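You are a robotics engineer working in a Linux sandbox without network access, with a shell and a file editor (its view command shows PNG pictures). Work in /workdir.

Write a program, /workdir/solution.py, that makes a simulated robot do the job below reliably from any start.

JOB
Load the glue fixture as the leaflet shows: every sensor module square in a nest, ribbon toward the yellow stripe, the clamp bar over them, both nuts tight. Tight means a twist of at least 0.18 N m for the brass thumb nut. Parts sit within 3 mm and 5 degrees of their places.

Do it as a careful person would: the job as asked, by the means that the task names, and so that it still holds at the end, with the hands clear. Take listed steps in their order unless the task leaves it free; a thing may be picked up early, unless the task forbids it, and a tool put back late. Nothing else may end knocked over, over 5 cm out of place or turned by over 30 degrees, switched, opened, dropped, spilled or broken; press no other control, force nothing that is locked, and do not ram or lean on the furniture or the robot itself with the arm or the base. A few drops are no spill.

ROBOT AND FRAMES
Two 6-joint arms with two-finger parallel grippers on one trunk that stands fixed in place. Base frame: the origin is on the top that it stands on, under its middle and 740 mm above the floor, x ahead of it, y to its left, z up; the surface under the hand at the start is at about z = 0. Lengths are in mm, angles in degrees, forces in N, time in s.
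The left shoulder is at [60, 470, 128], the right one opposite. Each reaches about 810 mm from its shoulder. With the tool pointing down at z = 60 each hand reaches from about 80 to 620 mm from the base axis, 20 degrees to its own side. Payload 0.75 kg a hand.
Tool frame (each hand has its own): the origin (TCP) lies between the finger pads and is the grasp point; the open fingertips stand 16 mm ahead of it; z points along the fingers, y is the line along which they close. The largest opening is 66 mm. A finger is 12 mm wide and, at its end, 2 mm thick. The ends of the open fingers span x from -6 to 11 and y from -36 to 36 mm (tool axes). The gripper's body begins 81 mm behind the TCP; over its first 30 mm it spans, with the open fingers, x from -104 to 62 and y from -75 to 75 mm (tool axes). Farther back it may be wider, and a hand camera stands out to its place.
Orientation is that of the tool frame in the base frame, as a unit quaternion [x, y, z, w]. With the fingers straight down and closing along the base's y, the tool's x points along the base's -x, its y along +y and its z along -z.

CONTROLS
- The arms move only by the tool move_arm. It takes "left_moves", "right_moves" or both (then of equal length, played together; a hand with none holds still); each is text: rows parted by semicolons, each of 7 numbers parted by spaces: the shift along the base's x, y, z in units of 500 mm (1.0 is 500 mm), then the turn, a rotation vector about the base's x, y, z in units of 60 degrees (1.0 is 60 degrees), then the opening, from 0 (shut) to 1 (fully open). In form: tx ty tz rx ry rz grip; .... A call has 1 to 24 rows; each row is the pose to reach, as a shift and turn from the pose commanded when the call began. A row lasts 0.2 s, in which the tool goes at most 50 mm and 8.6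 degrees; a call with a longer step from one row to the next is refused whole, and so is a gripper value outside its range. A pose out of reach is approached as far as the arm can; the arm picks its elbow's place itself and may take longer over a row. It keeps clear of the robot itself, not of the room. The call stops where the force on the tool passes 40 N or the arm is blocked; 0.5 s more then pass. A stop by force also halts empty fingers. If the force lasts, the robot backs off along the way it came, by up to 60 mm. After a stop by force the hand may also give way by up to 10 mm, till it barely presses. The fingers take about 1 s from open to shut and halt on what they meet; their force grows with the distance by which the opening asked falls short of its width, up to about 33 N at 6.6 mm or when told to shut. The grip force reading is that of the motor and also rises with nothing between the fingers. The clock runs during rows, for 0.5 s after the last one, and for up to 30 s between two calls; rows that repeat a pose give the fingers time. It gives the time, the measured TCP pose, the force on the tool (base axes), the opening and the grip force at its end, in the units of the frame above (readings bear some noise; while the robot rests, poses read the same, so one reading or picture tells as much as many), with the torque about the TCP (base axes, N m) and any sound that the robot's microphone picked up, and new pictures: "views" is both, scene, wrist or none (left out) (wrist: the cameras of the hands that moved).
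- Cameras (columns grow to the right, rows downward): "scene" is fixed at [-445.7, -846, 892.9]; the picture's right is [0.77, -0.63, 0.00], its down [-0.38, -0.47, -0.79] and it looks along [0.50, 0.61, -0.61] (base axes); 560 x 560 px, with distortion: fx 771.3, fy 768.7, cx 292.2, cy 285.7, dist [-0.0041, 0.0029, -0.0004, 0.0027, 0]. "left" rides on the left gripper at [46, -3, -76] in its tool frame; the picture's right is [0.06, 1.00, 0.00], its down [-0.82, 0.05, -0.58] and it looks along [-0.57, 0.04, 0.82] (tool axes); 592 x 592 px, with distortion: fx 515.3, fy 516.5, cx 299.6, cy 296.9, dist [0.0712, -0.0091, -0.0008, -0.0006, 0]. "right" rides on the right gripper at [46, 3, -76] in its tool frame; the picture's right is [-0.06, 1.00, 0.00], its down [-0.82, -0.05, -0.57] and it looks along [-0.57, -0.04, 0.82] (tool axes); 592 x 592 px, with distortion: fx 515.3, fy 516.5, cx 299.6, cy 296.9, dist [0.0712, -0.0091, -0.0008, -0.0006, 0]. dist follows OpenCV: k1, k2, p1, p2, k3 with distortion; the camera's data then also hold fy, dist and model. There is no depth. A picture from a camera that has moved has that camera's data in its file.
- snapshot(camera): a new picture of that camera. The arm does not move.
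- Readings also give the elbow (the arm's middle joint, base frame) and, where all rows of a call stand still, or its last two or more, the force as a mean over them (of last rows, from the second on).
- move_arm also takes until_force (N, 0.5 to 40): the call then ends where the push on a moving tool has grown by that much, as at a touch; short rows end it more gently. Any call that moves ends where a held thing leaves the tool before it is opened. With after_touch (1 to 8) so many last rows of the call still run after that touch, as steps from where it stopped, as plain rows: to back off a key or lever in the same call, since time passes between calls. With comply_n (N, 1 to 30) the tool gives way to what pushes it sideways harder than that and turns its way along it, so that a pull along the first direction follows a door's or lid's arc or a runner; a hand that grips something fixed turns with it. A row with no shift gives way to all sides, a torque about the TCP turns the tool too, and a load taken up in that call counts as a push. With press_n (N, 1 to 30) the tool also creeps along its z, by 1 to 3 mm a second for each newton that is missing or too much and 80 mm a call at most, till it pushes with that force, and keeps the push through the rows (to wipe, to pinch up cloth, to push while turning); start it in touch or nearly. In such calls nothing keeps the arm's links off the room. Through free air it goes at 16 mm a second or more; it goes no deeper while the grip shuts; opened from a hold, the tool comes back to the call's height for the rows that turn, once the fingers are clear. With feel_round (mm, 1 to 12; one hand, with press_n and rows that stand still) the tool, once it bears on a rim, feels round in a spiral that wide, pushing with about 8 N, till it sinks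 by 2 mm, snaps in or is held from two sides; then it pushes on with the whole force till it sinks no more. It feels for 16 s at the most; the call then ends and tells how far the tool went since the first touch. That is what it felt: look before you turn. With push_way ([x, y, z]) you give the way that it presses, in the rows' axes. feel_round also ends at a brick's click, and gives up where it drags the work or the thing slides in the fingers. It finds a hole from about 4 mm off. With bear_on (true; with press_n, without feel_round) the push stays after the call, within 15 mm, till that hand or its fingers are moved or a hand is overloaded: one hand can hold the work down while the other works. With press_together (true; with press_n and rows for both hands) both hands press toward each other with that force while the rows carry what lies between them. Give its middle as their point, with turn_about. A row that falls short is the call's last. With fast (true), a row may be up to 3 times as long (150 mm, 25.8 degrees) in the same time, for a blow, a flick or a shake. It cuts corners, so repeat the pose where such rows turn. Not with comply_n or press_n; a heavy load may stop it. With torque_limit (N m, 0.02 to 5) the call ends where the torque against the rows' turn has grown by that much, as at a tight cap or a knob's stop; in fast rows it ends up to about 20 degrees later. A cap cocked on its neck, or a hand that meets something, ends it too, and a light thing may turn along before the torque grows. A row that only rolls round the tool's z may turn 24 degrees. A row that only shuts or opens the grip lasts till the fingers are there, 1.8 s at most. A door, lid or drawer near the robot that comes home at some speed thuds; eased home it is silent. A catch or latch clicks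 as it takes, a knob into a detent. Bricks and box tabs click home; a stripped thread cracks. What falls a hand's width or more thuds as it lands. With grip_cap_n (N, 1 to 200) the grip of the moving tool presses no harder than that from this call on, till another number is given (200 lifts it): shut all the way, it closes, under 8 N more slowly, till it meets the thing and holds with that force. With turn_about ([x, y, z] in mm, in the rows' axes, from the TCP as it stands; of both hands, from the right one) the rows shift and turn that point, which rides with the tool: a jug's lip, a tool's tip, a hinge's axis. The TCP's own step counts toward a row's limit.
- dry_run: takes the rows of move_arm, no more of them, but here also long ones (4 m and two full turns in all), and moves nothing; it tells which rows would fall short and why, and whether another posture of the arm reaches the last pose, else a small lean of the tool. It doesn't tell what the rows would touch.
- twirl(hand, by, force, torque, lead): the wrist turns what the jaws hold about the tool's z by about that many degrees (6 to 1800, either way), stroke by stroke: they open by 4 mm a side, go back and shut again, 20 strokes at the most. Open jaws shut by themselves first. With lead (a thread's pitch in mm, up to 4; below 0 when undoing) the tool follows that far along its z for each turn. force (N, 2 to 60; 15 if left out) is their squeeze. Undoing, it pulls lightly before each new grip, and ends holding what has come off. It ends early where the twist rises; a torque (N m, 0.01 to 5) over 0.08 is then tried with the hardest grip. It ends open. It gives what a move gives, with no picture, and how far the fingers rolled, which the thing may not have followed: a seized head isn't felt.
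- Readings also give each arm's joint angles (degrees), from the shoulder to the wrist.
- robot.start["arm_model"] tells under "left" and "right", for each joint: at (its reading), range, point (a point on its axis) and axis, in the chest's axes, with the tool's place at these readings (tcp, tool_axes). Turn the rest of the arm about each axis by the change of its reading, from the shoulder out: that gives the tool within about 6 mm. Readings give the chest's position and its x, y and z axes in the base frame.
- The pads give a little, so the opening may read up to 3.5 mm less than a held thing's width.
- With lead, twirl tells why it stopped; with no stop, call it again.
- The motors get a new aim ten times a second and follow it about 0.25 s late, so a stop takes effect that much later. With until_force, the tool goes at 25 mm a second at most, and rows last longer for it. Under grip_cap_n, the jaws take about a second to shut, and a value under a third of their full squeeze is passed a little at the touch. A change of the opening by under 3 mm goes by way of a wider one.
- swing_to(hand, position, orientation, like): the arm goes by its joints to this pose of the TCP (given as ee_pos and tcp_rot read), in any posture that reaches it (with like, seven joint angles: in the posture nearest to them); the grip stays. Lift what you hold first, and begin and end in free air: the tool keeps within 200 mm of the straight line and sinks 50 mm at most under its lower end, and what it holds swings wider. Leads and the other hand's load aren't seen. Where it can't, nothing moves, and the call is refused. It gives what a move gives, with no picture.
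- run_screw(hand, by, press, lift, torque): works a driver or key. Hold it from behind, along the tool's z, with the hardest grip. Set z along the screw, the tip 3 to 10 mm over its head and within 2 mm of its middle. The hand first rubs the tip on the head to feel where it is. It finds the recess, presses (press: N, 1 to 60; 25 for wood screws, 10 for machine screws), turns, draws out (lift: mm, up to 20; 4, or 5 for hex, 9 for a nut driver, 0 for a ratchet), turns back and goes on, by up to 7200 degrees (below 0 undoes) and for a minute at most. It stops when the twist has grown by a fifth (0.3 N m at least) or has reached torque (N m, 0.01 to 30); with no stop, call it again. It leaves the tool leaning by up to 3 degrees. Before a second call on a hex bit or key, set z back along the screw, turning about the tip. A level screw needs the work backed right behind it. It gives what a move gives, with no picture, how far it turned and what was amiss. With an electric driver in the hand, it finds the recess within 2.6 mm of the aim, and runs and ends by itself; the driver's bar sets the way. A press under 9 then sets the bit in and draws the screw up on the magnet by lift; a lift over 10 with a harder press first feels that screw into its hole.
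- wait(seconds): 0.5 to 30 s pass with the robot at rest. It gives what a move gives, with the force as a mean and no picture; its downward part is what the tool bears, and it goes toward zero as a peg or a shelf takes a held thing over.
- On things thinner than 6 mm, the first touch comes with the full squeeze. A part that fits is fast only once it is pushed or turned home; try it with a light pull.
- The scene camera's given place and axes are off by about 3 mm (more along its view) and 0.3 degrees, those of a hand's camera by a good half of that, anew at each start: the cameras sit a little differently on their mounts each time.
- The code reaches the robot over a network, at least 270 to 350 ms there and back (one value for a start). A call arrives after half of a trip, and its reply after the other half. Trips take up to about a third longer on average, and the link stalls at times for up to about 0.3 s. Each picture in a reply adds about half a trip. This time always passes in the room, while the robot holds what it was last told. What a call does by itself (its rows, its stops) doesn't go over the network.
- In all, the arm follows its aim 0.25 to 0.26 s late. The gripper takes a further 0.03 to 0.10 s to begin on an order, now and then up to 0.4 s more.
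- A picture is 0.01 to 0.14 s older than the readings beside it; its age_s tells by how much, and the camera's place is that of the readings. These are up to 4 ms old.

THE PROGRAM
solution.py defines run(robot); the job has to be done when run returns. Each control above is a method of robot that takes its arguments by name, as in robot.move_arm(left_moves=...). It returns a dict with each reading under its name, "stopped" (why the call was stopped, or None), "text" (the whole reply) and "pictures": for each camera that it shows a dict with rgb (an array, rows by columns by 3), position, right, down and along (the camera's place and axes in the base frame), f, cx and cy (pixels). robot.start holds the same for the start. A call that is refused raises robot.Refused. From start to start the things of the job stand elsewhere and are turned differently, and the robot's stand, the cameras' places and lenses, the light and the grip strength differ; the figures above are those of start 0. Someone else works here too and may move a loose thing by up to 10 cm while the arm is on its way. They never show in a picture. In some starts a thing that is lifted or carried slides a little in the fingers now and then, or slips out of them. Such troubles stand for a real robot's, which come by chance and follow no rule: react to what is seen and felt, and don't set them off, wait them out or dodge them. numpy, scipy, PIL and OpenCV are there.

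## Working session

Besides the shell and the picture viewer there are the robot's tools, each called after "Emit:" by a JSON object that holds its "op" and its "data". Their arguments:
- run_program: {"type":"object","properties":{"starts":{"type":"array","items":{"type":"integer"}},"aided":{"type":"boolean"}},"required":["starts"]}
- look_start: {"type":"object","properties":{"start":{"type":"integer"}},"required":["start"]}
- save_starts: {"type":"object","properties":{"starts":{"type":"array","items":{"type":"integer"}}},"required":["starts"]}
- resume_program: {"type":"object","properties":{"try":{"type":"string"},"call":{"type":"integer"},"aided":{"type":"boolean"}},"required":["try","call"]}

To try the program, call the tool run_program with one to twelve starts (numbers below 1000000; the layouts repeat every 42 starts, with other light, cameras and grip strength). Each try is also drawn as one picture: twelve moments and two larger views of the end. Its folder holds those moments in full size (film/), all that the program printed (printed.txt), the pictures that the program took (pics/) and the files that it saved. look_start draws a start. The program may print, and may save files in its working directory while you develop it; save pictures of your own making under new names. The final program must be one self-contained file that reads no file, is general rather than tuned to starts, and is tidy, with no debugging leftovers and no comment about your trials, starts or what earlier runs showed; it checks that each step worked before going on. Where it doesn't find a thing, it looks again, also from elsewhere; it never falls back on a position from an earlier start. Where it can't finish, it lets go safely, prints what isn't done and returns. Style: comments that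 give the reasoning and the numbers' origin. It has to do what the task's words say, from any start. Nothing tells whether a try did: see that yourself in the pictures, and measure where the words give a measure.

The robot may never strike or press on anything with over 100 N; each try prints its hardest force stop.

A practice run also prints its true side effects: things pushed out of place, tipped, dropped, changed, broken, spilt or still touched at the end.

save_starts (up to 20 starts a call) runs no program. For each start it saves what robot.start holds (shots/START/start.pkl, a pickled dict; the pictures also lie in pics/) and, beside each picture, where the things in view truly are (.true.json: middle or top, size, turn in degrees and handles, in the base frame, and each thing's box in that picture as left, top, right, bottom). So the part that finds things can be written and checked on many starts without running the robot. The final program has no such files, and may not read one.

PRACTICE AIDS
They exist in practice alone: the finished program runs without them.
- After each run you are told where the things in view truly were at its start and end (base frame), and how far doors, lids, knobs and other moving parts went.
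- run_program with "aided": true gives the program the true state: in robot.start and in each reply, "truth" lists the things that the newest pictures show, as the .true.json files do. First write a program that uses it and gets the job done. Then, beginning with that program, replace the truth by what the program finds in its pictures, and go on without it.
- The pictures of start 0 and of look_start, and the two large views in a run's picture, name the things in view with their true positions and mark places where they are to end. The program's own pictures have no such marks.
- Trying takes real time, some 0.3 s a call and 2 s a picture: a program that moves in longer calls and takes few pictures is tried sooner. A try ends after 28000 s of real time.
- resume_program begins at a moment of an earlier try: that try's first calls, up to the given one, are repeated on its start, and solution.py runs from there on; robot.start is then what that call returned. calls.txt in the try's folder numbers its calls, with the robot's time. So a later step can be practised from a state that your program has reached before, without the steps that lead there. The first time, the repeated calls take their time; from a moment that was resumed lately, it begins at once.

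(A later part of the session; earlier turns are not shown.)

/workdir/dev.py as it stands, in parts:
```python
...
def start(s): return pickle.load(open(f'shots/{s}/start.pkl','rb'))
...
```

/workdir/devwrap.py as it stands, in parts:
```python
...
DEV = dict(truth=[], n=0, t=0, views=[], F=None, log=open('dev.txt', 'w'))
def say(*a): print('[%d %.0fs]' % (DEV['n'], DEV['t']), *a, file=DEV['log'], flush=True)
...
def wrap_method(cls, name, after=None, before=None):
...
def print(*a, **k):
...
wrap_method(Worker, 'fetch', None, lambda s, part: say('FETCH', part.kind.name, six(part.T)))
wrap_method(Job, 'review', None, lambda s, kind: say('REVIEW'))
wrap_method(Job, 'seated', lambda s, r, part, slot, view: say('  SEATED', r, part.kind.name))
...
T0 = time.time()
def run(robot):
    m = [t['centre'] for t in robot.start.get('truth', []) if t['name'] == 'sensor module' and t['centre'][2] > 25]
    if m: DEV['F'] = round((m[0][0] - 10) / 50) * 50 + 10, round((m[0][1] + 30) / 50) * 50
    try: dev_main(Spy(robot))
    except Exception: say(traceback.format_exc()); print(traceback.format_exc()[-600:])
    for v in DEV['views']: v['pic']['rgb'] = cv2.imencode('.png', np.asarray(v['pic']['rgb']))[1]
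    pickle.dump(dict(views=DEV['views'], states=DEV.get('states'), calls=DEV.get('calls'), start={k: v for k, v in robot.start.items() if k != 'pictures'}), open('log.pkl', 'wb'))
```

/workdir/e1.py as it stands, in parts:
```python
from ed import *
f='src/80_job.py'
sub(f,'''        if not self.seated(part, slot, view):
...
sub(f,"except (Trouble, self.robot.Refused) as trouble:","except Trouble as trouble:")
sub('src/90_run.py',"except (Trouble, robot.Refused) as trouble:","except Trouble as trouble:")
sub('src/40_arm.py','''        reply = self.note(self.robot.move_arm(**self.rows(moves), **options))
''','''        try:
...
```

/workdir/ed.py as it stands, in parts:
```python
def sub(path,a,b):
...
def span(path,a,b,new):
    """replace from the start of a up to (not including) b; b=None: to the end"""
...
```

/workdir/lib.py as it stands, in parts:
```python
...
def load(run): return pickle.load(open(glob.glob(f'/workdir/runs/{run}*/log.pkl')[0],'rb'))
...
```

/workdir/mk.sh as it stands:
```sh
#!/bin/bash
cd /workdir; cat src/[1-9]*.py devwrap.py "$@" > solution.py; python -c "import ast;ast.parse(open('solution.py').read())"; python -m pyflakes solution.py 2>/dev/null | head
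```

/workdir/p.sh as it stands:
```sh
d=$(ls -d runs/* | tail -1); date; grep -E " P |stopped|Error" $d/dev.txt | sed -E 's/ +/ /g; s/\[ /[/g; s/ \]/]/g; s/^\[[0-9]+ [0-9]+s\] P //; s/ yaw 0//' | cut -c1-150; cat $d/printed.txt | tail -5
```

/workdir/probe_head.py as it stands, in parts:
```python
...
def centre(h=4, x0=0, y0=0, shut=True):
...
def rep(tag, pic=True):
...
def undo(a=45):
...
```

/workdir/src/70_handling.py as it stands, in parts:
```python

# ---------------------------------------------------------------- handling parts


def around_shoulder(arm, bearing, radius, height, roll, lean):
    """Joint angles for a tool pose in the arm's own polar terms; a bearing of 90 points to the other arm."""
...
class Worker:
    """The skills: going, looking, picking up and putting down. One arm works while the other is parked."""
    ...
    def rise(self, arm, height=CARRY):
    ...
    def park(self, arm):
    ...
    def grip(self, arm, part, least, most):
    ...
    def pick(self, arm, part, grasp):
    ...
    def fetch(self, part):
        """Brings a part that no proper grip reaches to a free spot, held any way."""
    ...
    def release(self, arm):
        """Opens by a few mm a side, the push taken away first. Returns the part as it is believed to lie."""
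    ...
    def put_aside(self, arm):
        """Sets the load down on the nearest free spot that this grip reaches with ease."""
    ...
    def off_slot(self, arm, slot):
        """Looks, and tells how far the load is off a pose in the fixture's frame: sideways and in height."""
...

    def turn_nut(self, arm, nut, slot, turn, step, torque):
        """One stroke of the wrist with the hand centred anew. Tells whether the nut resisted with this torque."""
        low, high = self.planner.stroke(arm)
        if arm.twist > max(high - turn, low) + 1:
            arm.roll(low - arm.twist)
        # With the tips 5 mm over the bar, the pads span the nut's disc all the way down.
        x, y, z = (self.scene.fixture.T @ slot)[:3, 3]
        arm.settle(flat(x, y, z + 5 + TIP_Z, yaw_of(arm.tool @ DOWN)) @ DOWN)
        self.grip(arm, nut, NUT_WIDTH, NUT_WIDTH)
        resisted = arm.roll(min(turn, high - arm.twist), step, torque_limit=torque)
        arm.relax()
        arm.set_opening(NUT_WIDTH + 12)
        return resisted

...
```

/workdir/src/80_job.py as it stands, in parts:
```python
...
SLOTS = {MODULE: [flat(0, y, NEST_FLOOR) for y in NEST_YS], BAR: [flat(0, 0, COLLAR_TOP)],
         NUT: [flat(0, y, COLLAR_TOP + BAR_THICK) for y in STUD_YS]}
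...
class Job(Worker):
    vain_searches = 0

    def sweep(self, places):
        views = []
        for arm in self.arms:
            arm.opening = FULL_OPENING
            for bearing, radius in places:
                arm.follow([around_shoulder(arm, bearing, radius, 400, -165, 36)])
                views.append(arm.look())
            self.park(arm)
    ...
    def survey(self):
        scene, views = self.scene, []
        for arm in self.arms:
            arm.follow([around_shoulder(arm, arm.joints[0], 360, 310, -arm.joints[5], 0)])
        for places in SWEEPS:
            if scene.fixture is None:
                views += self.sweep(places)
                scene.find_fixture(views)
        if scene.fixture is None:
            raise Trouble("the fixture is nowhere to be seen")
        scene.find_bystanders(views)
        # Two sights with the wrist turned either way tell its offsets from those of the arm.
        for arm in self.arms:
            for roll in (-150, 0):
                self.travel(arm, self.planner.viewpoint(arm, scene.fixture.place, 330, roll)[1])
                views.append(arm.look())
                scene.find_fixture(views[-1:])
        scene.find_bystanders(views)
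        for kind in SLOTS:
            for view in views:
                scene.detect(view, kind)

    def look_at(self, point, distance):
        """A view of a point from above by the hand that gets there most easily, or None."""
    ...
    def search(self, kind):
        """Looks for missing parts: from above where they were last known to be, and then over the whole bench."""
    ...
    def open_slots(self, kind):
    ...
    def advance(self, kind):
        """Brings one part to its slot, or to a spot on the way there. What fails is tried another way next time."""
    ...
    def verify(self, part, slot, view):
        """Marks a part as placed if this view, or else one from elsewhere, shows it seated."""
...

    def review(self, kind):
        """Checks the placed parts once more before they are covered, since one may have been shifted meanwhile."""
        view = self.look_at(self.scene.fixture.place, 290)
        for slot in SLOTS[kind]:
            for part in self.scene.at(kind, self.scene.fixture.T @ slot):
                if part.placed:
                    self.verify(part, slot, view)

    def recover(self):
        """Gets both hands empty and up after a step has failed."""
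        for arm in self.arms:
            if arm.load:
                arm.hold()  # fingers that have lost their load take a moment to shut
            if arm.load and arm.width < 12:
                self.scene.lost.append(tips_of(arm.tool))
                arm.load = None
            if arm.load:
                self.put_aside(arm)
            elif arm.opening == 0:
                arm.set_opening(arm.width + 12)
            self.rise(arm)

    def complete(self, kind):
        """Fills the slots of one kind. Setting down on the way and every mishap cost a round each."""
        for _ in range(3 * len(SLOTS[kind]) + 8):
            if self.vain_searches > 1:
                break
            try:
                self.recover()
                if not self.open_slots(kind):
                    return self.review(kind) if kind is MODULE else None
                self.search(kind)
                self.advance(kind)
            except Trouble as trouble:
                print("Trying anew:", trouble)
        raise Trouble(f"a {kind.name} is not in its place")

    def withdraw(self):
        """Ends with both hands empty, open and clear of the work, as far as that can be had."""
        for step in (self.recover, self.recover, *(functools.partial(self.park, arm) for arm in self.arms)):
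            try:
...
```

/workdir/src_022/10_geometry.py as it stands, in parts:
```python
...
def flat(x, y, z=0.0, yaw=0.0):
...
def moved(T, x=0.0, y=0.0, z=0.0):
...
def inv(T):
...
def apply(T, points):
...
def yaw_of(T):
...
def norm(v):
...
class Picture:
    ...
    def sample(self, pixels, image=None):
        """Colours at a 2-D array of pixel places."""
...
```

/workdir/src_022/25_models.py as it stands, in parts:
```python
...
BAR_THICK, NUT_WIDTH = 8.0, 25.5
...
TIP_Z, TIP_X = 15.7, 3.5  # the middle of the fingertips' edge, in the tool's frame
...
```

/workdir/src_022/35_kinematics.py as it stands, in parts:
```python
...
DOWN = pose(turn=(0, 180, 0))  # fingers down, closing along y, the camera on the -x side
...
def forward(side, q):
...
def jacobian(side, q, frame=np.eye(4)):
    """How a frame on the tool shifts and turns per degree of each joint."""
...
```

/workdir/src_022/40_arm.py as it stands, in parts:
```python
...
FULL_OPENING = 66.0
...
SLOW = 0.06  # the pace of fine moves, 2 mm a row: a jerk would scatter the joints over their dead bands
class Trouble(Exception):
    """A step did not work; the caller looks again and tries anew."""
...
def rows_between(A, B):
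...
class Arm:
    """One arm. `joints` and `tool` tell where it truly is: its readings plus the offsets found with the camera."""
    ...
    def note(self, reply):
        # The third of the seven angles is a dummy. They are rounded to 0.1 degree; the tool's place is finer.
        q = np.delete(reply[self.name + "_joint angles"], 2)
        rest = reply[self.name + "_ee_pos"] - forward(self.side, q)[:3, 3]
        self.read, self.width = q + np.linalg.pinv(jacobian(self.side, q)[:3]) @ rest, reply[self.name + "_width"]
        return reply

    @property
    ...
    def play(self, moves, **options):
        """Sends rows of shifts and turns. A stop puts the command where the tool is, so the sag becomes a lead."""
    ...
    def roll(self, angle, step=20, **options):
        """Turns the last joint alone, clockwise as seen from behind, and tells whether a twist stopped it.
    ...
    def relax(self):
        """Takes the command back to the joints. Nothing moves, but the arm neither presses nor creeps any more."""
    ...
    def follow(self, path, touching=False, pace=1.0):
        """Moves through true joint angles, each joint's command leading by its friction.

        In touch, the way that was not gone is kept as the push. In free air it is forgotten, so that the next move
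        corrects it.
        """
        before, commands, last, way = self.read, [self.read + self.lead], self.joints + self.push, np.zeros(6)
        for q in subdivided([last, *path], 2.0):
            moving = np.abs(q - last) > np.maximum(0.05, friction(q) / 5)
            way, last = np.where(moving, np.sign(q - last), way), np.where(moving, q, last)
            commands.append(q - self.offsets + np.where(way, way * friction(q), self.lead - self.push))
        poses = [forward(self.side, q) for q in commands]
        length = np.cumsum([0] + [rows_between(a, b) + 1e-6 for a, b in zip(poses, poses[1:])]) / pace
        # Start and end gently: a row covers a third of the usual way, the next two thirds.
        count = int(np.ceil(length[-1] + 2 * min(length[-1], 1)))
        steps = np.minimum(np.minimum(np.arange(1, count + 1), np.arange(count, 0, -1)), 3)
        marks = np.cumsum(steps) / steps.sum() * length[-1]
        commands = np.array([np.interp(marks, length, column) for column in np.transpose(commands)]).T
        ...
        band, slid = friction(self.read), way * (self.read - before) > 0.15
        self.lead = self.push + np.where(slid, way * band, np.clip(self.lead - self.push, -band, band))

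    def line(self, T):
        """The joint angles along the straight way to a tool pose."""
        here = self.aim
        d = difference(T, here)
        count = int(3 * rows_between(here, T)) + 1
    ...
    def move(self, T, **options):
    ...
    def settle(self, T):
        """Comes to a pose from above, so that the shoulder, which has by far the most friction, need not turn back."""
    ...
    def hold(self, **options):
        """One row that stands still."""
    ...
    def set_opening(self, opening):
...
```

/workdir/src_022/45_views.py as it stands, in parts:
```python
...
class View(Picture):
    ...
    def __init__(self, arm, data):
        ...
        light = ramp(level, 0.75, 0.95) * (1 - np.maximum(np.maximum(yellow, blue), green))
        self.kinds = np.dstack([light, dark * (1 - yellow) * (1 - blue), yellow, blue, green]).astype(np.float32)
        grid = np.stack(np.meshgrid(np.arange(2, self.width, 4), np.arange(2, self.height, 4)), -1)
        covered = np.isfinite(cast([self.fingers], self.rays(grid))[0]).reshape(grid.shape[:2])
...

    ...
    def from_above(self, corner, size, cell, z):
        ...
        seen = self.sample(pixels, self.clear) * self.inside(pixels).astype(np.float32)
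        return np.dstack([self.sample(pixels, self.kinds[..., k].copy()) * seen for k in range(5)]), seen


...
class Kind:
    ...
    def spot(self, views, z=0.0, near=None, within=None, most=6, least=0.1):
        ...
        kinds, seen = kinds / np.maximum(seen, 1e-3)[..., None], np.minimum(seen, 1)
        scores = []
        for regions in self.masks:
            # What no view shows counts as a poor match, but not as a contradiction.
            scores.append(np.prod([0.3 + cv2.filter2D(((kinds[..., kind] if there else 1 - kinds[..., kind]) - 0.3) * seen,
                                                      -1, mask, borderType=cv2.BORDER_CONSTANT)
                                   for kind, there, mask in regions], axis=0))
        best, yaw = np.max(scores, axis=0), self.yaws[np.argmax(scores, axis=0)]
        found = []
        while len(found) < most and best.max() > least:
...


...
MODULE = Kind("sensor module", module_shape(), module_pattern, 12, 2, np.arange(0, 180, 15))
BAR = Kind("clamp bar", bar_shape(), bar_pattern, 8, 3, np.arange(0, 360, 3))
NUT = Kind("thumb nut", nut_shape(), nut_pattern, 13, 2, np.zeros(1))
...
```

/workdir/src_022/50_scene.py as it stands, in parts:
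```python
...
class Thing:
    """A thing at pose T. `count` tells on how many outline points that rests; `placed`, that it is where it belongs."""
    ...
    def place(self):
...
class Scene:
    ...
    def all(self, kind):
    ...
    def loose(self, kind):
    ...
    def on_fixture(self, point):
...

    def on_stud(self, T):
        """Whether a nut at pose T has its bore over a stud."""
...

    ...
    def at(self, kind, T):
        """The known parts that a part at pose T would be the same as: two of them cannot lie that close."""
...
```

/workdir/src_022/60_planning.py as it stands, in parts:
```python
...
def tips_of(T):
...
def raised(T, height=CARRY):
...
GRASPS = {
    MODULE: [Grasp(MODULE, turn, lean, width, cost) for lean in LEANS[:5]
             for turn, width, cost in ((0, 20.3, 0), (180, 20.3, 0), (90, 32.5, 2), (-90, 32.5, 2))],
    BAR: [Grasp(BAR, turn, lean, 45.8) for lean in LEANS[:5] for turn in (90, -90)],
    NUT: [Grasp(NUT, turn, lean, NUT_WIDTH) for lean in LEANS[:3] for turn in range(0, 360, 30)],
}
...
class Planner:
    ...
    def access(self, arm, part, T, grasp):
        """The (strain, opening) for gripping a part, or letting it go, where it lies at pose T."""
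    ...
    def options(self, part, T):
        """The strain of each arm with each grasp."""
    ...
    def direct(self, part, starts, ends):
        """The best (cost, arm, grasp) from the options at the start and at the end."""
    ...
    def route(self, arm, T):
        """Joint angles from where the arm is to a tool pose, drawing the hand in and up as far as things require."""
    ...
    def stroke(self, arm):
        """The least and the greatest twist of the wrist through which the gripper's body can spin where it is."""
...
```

```bash
cd /workdir && python - <<'E'
from ed import *
sub('src/45_views.py','''        self.kinds = np.dstack([light, dark * (1 - yellow) * (1 - blue), yellow, blue, green]).astype(np.float32)
''','''        self.kinds = [(255 * kind).astype(np.uint8) for kind in (light, dark * (1 - yellow) * (1 - blue), yellow, blue, green)]
''')
sub('src/45_views.py','''        return np.dstack([self.sample(pixels, self.kinds[..., k].copy()) * seen for k in range(5)]), seen
''','''        return np.dstack([self.sample(pixels, kind) * seen / 255 for kind in self.kinds]), seen
''')
sub('src/45_views.py','''        scores = []
        for regions in self.masks:
            # What no view shows counts as a poor match, but not as a contradiction.
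            scores.append(np.prod([0.3 + cv2.filter2D(((kinds[..., kind] if there else 1 - kinds[..., kind]) - 0.3) * seen,
                                                      -1, mask, borderType=cv2.BORDER_CONSTANT)
                                   for kind, there, mask in regions], axis=0))
        best, yaw = np.max(scores, axis=0), self.yaws[np.argmax(scores, axis=0)]
''','''        best, yaw = np.zeros((2, *seen.shape))
        for angle, regions in zip(self.yaws, self.masks):
            # What no view shows counts as a poor match, but not as a contradiction.
            score = np.prod([0.3 + cv2.filter2D(((kinds[..., kind] if there else 1 - kinds[..., kind]) - 0.3) * seen,
                                                -1, mask, borderType=cv2.BORDER_CONSTANT)
                             for kind, there, mask in regions], axis=0)
            best, yaw = np.maximum(score, best), np.where(score > best, angle, yaw)
''')
# arm: notice pressing
sub('src/40_arm.py','''        self.read, self.width = q + np.linalg.pinv(jacobian(self.side, q)[:3]) @ rest, reply[self.name + "_width"]
''','''        self.read, self.width = q + np.linalg.pinv(jacobian(self.side, q)[:3]) @ rest, reply[self.name + "_width"]
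        self.borne = reply[self.name + "_wrist_force"][2]
''')
sub('src/40_arm.py','''        self.lead = self.push + np.where(slid, way * band, np.clip(self.lead - self.push, -band, band))
''','''        self.lead = self.push + np.where(slid, way * band, np.clip(self.lead - self.push, -band, band))
        if self.borne > 26:  # friction and a light push read up to 19 N; the arm gives by 1 mm for each 1.5 to 2 N
            self.play([(0, 0, rise, 0, 0, 0) for rise in (5, 10, 15)])
            self.lead, self.push = np.zeros((2, 6))
            raise Trouble(f"the {self.name} hand has met something on its way down")
''')
span('src/80_job.py','    def review(self, kind):',None,'''    def review(self, kind):
        """Checks the placed parts once more before they are covered, since one may have been shifted meanwhile."""
        view = self.look_at(self.scene.fixture.place, 290)
        for slot in SLOTS[kind]:
            for part in self.scene.at(kind, self.scene.fixture.T @ slot):
                if part.placed:
                    self.verify(part, slot, view)

    def recover(self):
        """Gets both hands empty and up after a step has failed."""
        for arm in self.arms:
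            if arm.load:
                arm.hold()  # fingers that have lost their load take a moment to shut
            if arm.load and arm.width < 12:
                self.scene.lost.append(tips_of(arm.tool))
                arm.load = None
            if arm.load and arm.load.kind is NUT and self.scene.on_stud(arm.tool @ arm.load.T):
                self.release(arm)  # the thread may hold it already
            elif arm.load:
                self.put_aside(arm)
            elif arm.opening == 0:
                arm.set_opening(arm.width + 12)
            self.rise(arm)

    def undone(self):
        return [kind for kind in SLOTS if not self.scene.fixture or self.open_slots(kind)]

    def step(self, kind, doubtful):
        """One move of a part of this kind. After a mishap, and before the bar hides it, the layer below is checked."""
        scene = self.scene
        self.search(kind)
        if kind is BAR and scene.over_fixture(scene.loose(BAR)[0]):
            return self.fetch(scene.loose(BAR)[0])
        if kind is BAR and not self.reviewed:
            self.review(MODULE)
        if kind is NUT and doubtful and not any(scene.on_stud(nut.T) for nut in scene.all(NUT)):
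            self.review(BAR)
        self.reviewed = kind is BAR
        self.advance(kind)

    def work(self):
        """Fills the slots in order, and gives up after a dozen mishaps, or a part that two searches have not found."""
        mishaps, doubtful = 0, False
        for _ in range(60):
            if mishaps > 12 or self.vain_searches > 1:
                break
            try:
                self.recover()
                if not self.undone():
                    break
                self.step(self.undone()[0], doubtful)
                doubtful = False
            except Trouble as trouble:
                print("Trying anew:", trouble)
                mishaps, doubtful, self.reviewed = mishaps + 1, True, False

    def withdraw(self):
        """Ends with both hands empty, open and clear of the work, as far as that can be had."""
        for step in (self.recover, self.recover, *(functools.partial(self.park, arm) for arm in self.arms)):
            try:
                step()
            except Trouble as trouble:
                print("While withdrawing:", trouble)
''')
sub('src/80_job.py','    vain_searches = 0\n','    vain_searches, reviewed = 0, False\n')
sub('src/50_scene.py','''    def on_stud(self, T):''','''    def over_fixture(self, part):
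        """Whether any of a part lies over the fixture's plate."""
        return any(self.on_fixture(point) for point in apply(part.T, part.kind.shape.corners))

    def on_stud(self, T):''')
open('src/90_run.py','w').write('''

def run(robot):
    job = Job(robot)
    try:
        job.survey()
        job.work()
    except Trouble as trouble:
        print("Stopped:", trouble)
    job.withdraw()
    if job.undone():
        print("Not in place:", ", ".join(kind.name for kind in job.undone()))
''')
sub('devwrap.py','''    for kind in SLOTS:
        if job.open_slots(kind): job.complete(kind)
''','''    job.work()
''')
open('skipmod.py','w').write('''
_undone = Job.undone
def undone(s):
    u = _undone(s)
    if MODULE in u and s.scene.fixture and any(t.placed for t in s.scene.all(MODULE)) and not any(s.scene.on_fixture(t.place) for t in s.scene.loose(MODULE)): u.remove(MODULE)
    return u
Job.undone = undone
''')
E
cat > probe.py <<'E'
_st = Worker.start_thread
def st(s, a):
    global arm, slot, job
    job = s
    arm = a; slot = min(SLOTS[NUT], key=lambda s: norm((job.scene.fixture.T @ s - arm.tool)[:2, 3]))
    arm.hold(); rep('lowered')
    arm.relax(); arm.move(moved(arm.tool, z=6), touching=True, pace=SLOW); rep('pulled')
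    say('P', job.off_slot(arm, slot))
    arm.relax()
    return _st(s, a)
Worker.start_thread = st
def rd(s, a, n, sl):
    global nut
    nut = n
    for k in range(9):
        if s.turn_nut(arm, nut, slot, 360, 10, 0.08): break
    arm.roll(-30 - arm.twist)
    arm.hold(); rep('start')
    for cyc in range(2):
        undo(50)
        if cyc: undo(50)
        centre()
        for k in range(22):
            arm.roll(4, 2); rep('cw')
        centre()
        for k in range(8):
            arm.roll(4, 2); rep('cw2')
    arm.relax(); arm.set_opening(40)
    raise KeyError
Worker.run_down = rd
E
./mk.sh skipmod.py probe_head.py probe.py; grep -n "kinds" src/*.py | grep -v "^src/45" 
```

```text
src/50_scene.py:149:    def hidden(self, view, point, kinds=(LEAFLET, STAND)):
src/50_scene.py:150:        """Whether the line of sight to a point meets a thing of these kinds."""
src/50_scene.py:152:        shapes = [(thing.kind.shape, eye @ thing.T) for thing in self.things if thing.kind in kinds]
```

Emit:
{"op": "run_program", "data": {"starts": [4], "aided": true}}

```text
start 4: the program ran to its end; ended at 1169 s after 572 calls; force stops 0; side effects: none; picture: runs/032_start4/film.png
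truly, at the start (base frame, mm): sensor module middle [378.0, 343.0, 14.0], turned -103.0 degrees; sensor module middle [149.0, 121.0, 14.0], turned 120.0 degrees; sensor module middle [369.0, 217.0, 14.0], turned -47.0 degrees; sensor module middle [262.0, -76.0, 33.0], turned -81.0 degrees; clamp bar middle [237.0, -478.0, 4.0], turned -60.0 degrees; brass thumb nut middle [293.0, -303.0, 8.0], turned -42.0 degrees; brass thumb nut middle [143.0, -255.0, 8.0], turned -77.0 degrees; leaflet middle [527.0, -8.0, 133.0], turned -87.0 degrees; blue carrier tray middle [260.0, 235.0, 4.0], turned -90.0 degrees
truly, at the end (base frame, mm): sensor module middle [149.0, 121.0, 14.0], turned 120.0 degrees; sensor module middle [261.0, -124.0, 30.0], turned 0.0 degrees; clamp bar middle [259.0, -51.0, 32.0], turned -90.0 degrees; brass thumb nut middle [293.0, -303.0, 8.0], turned -42.0 degrees; brass thumb nut middle [260.0, 68.0, 43.0], turned -15.0 degrees; blue carrier tray middle [260.0, 235.0, 4.0], turned -90.0 degrees; leaflet middle [527.0, -8.0, 133.0], turned -87.0 degrees
 File "solution.py", line 1744, in work
    self.step(self.undone()[0], doubtful)
    ~~~~~~~~~^^^^^^^^^^^^^^^^^^^^^^^^^^^^
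  File "solution.py", line 1732, in step
    self.advance(kind)
    ~~~~~~~~~~~~^^^^^^
  File "solution.py", line 1804, in g
    r = f(s, *a, **k)
  File "solution.py", line 1660, in advance
    self.tighten(arm, slot, target @ turn @ grasp.T)
    ~~~~~~~~~~~~^^^^^^^^^^^^^^^^^^^^^^^^^^^^^^^^^^^^
  File "solution.py", line 1669, in tighten
    self.run_down(arm, nut, slot)
    ~~~~~~~~~~~~~^^^^^^^^^^^^^^^^
  File "solution.py", line 1953, in rd
    raise KeyError
KeyError
```

```bash
cd /workdir && ./p.sh; d=$(ls -d runs/* | tail -1); grep -E "off_slot|TROUB|SCREW" $d/dev.txt | cut -c1-150 | tail
```

```text
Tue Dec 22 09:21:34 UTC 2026
lowered tw 130.0 M0 -0.040 M -0.019 yaw -135.0 w 24.3 g 32.7 nut [0.7 -0.3 16.2] F [7.1 7.8 0.3]
pulled tw 130.0 M0 0.018 M 0.015 yaw -135.0 w 24.2 g 32.7 nut [0.2 -1. 20.2] F [-1. -1.1 0.1]
(np.float64(1.537455830750554), np.float64(11.48520637272928))
[280 637s] move_arm stopped: stopped in row 10 (right hand): the torque grew by the amount asked; the commanded pose is now the measured one
start tw -29.8 M0 -0.026 M 0.001 yaw 32.0 w 37.0 g 0.1 nut [1.1 3.5 22.5] F [4.6 2. 1.3]
undone tw -81.0 M0 -0.012 M 0.017 yaw 81.0 w 24.3 g 33.0 nut [1.1 -0.5 14.7] F [-0.9 -4.6 0.5]
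cw tw -76.8 M0 -0.059 M -0.073 yaw 76.0 w 24.2 g 33.4 nut [-0.4 -0.4 13.4] F [-0. -0.4 -0.1]
cw tw -73.1 M0 -0.026 M -0.043 yaw 72.0 w 24.2 g 32.6 nut [-0.5 -0.3 13.3] F [2.6 9.6 0.4]
cw tw -68.8 M0 -0.050 M -0.030 yaw 67.0 w 24.2 g 33.4 nut [-0.5 -0.3 13.3] F [-0.2 0.2 -0.2]
cw tw -64.5 M0 -0.043 M -0.018 yaw 63.0 w 24.2 g 33.1 nut [-0.6 -0.3 13.3] F [-1.6 -3.9 -1.5]
cw tw -61.1 M0 -0.051 M 0.001 yaw 59.0 w 24.2 g 33.4 nut [-0.7 -0.3 13.3] F [1.9 1.6 -0.2]
cw tw -56.7 M0 0.008 M -0.065 yaw 55.0 w 24.2 g 32.4 nut [-0.7 -0.3 13.3] F [5.1 6.2 1.1]
cw tw -52.9 M0 -0.019 M -0.041 yaw 51.0 w 24.2 g 33.1 nut [-0.7 -0.3 13.3] F [0.6 -0.4 -0.9]
cw tw -48.6 M0 -0.031 M -0.072 yaw 46.0 w 24.3 g 33.2 nut [-0.7 -0.3 13.3] F [4.7 4.5 0.7]
cw tw -44.6 M0 -0.047 M -0.040 yaw 42.0 w 24.3 g 33.2 nut [-0.7 -0.2 13.3] F [-1.5 -0.2 -1.1]
cw tw -40.6 M0 -0.081 M -0.043 yaw 38.0 w 24.3 g 33.0 nut [-0.8 -0.2 13.2] F [6.2 5.5 0.1]
cw tw -36.9 M0 -0.092 M -0.066 yaw 35.0 w 24.3 g 32.8 nut [-0.8 -0.2 13.2] F [2.1 1. 0.3]
cw tw -32.9 M0 -0.114 M -0.057 yaw 31.0 w 24.3 g 32.9 nut [-0.8 -0.2 13.2] F [3.4 1.3 -1.1]
cw tw -28.6 M0 -0.156 M -0.080 yaw 26.0 w 24.3 g 33.0 nut [-0.8 -0.1 13.2] F [12. 6. 0.2]
cw tw -25.0 M0 -0.135 M -0.049 yaw 23.0 w 24.3 g 32.6 nut [-0.8 -0. 13.3] F [13.2 5.1 0.2]
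cw tw -20.8 M0 -0.222 M -0.089 yaw 19.0 w 24.3 g 33.4 nut [-0.8 -0.1 13.2] F [7.8 2.6 0.2]
cw tw -17.1 M0 -0.277 M -0.169 yaw 15.0 w 24.3 g 32.6 nut [-0.8 0. 13.2] F [7. 2.4 -0.4]
cw tw -13.4 M0 -0.319 M -0.169 yaw 11.0 w 24.3 g 32.5 nut [-0.8 0. 13.2] F [9.1 1.9 -0.3]
cw tw -9.6 M0 -0.347 M -0.212 yaw 8.0 w 24.5 g 32.9 nut [-0.8 0. 13.2] F [5.9 -0.1 0.6]
cw tw -5.8 M0 -0.479 M -0.237 yaw 5.0 w 24.5 g 33.3 nut [-1.1 0.1 13.3] F [11.7 -0.7 0.4]
cw tw -2.0 M0 -0.462 M -0.295 yaw 3.0 w 24.6 g 33.1 nut [-1.4 0.1 13.3] F [-3.6 0. -2.]
cw tw 1.9 M0 -0.444 M -0.325 yaw 2.0 w 24.8 g 32.4 nut [-1.6 0.2 13.1] F [2.3 -0. -1.9]
cw tw 6.2 M0 -0.380 M -0.283.0 w 24.9 g 33.2 nut [-2.2 0.2 13.1] F [11.6 -1.5 -0.9]
cw2 tw 10.3 M0 -0.284 M -0.245.0 w 25.0 g 32.4 nut [0.4 -0. 9.5] F [-3.2 -0.4 -1.1]
cw2 tw 14.6 M0 -0.243 M -0.143 yaw -1.0 w 24.9 g 33.0 nut [0.4 -0. 9.6] F [-2.7 -0.5 -0.7]
cw2 tw 19.1 M0 -0.132 M -0.073 yaw -1.0 w 24.5 g 32.3 nut [0.3 -0. 9.6] F [-8.1 3. -1.]
cw2 tw 22.9 M0 -0.157 M -0.146 yaw -1.0 w 24.5 g 33.1 nut [-0.1 -0.1 9.7] F [-3.7 1.6 -1.4]
cw2 tw 26.3 M0 -0.295 M -0.213 yaw -1.0 w 24.4 g 33.3 nut [0.1 -0. 9.7] F [11.7 -5.5 1.1]
cw2 tw 29.8 M0 -0.460 M -0.335 yaw -2.0 w 24.5 g 32.8 nut [-0.1 0. 9.7] F [-11.5 6.7 -1.5]
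cw2 tw 33.5 M0 -0.463 M -0.357 yaw -4.0 w 24.4 g 32.8 nut [-0.5 0. 9.8] F [-0.6 -0.3 0.5]
cw2 tw 37.5 M0 -0.457 M -0.322 yaw -5.0 w 24.5 g 33.1 nut [-1.2 0.2 9.7] F [-6. 4.2 -0.4]
undone tw -7.9 M0 0.473 M 0.252 yaw -3.0 w 24.5 g 32.8 nut [1.9 0.2 10.] F [3.5 1.1 -0.3]
undone tw -59.1 M0 0.242 M 0.100 yaw -1.0 w 23.9 g 33.2 nut [-4.7 0. 8.8] F [-2.3 -7. -4.2]
cw tw -56.7 M0 -0.399 M -0.291 yaw -2.0 w 24.5 g 33.2 nut [1.3 -0.1 13.4] F [-5.4 -8.1 -2.7]
cw tw -52.8 M0 -0.378 M -0.240 yaw -3.0 w 24.6 g 32.6 nut [1.9 0. 13.3] F [-5.1 -7.3 -0.5]
cw tw -48.4 M0 -0.300 M -0.261 yaw -4.0 w 24.8 g 33.5 nut [1.9 -0. 13.4] F [-6. -7.4 -2.6]
cw tw -44.4 M0 -0.289 M -0.193 yaw -4.0 w 24.8 g 32.7 nut [1.7 0. 13.5] F [-7.2 -7.6 -2.7]
cw tw -39.8 M0 -0.180 M -0.172 yaw -4.0 w 24.4 g 32.6 nut [1.9 0.1 13.5] F [-7.6 -5.8 -3.4]
cw tw -35.2 M0 -0.164 M -0.065 yaw -4.0 w 24.4 g 33.4 nut [1.7 0. 13.5] F [0. 0.6 0.6]
cw tw -32.1 M0 -0.214 M -0.193 yaw -4.0 w 24.3 g 32.6 nut [1.5 -0.1 13.5] F [2.3 0.6 0.2]
cw tw -28.5 M0 -0.380 M -0.279 yaw -5.0 w 24.3 g 33.0 nut [1.1 -0.2 13.5] F [6. 2.9 -0.2]
cw tw -25.0 M0 -0.451 M -0.328 yaw -6.0 w 24.4 g 33.1 nut [1.1 -0.1 13.5] F [-4. -2.8 -1.3]
cw tw -20.7 M0 -0.411 M -0.312 yaw -7.0 w 24.9 g 33.0 nut [0.9 -0.1 13.5] F [-7. -2.3 -2.9]
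cw tw -16.4 M0 -0.320 M -0.299 yaw -8.0 w 24.9 g 33.2 nut [1.1 -0.1 13.7] F [12.3 3.4 -0.1]
cw tw -11.9 M0 -0.262 M -0.204 yaw -8.0 w 25.0 g 33.4 nut [1.7 -0.1 13.6] F [7.8 1.5 -0.3]
cw tw -7.8 M0 -0.229 M -0.139 yaw -8.0 w 24.9 g 33.3 nut [1. -0.1 13.7] F [9.6 1. 0.5]
cw tw -3.6 M0 -0.178 M -0.111 yaw -8.0 w 24.3 g 33.5 nut [0.4 -0.1 14.] F [14.6 0.9 -0.4]
cw tw 0.9 M0 -0.147 M -0.116 yaw -8.0 w 24.4 g 32.4 nut [0.9 -0. 13.8] F [8.7 -0.9 -0.1]
cw tw 3.7 M0 -0.260 M -0.253 yaw -8.0 w 24.0 g 33.1 nut [0.4 -0. 13.8] F [8. -0.4 -0.3]
cw tw 7.1 M0 -0.492 M -0.343 yaw -9.0 w 24.4 g 32.8 nut [-0.1 0.1 13.9] F [2.1 -0.8 -0.1]
cw tw 11.2 M0 -0.448 M -0.349 yaw -10.0 w 24.4 g 32.9 nut [-0.7 0.2 14.] F [12.3 -2.7 0.2]
cw tw 15.6 M0 -0.430 M -0.311 yaw -11.0 w 24.4 g 33.1 nut [-1.2 0.3 13.9] F [15.1 -5.4 0.3]
cw tw 19.1 M0 -0.494 M -0.357 yaw -12.0 w 24.5 g 33.0 nut [-1.8 0.3 13.9] F [9.5 -3.3 -0.9]
cw tw 23.8 M0 -0.313 M -0.285 yaw -12.0 w 24.7 g 32.9 nut [-2.7 0.2 13.9] F [14.7 -6. 0.7]
cw tw 28.0 M0 -0.241 M -0.202 yaw -13.0 w 24.0 g 32.8 nut [-3.6 0.1 14.] F [19.4 -9.9 0.6]
cw2 tw 33.7 M0 -0.150 M -0.102 yaw -12.0 w 24.1 g 33.3 nut [-0.4 0. 11.3] F [-3.2 2. 0.6]
cw2 tw 37.0 M0 -0.318 M -0.220 yaw -13.0 w 24.0 g 33.5 nut [-0.5 0.2 11.3] F [-6.6 4.6 -1.6]
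cw2 tw 40.5 M0 -0.433 M -0.307 yaw -13.0 w 24.1 g 33.2 nut [-0.5 0.2 11.4] F [-3. 1.9 -1.1]
cw2 tw 44.2 M0 -0.471 M -0.371 yaw -14.0 w 24.2 g 33.4 nut [-0.8 0.2 11.4] F [-4.7 4.3 -0.5]
cw2 tw 48.3 M0 -0.483 M -0.313 yaw -15.0 w 24.3 g 32.9 nut [-1.3 0.2 11.5] F [-2.7 3.1 0.7]
cw2 tw 52.6 M0 -0.374 M -0.259 yaw -15.0 w 24.4 g 32.8 nut [-2.1 0.2 11.4] F [5.6 -8.3 -0.1]
cw2 tw 57.3 M0 -0.222 M -0.157 yaw -15.0 w 24.4 g 32.8 nut [-3.3 -0. 11.4] F [5.9 -7.8 0.5]
cw2 tw 61.2 M0 -0.212 M -0.205 yaw -15.0 w 23.9 g 33.3 nut [-3.9 -0.1 11.5] F [7.9 -14. 1.1]
 raise KeyError
KeyError
 raise KeyError
KeyError
    ~~~~~~~~~~~~~^^^^^^^^^^^^^^^^
  File "solution.py", line 1953, in rd
    raise KeyError
KeyError

[163 369s]     off_slot [ 1.2 31.8] rel [ 0.6 -1.1 31.8 -0.5 -0.1 -0.3] tips [-4.3  0.3  2.3]
[165 372s]     off_slot [ 0.6 20.6] rel [-0.3 -0.5 20.6 -0.3 -0.1 -0.1] tips [-4.2  0.3  2.2]
[175 389s]     off_slot [ 1.5 10.1] rel [-1.  -1.1 10.1  1.8  0.1  0.4] tips [-4.  -0.1  1.8]
[185 409s]     off_slot [ 1.4 16.2] rel [-0.7  1.2 16.2 -0.2  1.8  0.1] tips [-4.   0.1  2.3]
[195 428s]     off_slot [1.4 9.8] rel [-1.4 -0.1  9.8  0.6  1.7 -0.2] tips [-2.6 -0.1  2.4]
[203 443s]     off_slot [ 0.5 10.9] rel [ 0.  -0.5 10.9 -0.9  1.2  0. ] tips [-2.2  0.1  2.5]
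[205 447s]     off_slot [0.8 6.6] rel [-0.8  0.3  6.6  0.1  0.8  0.1] tips [-2.2 -0.1  2.5]
[213 462s]     off_slot [ 1.5 11.5] rel [  0.    1.5  11.5   0.4   0.9 -59.9] tips [-2.3  0.1  2.7]
[214 464s] SCREW [  1.  119.4  54.9]
[572 1169s] TROUBLE  File "solution.py", line 1744, in work
```

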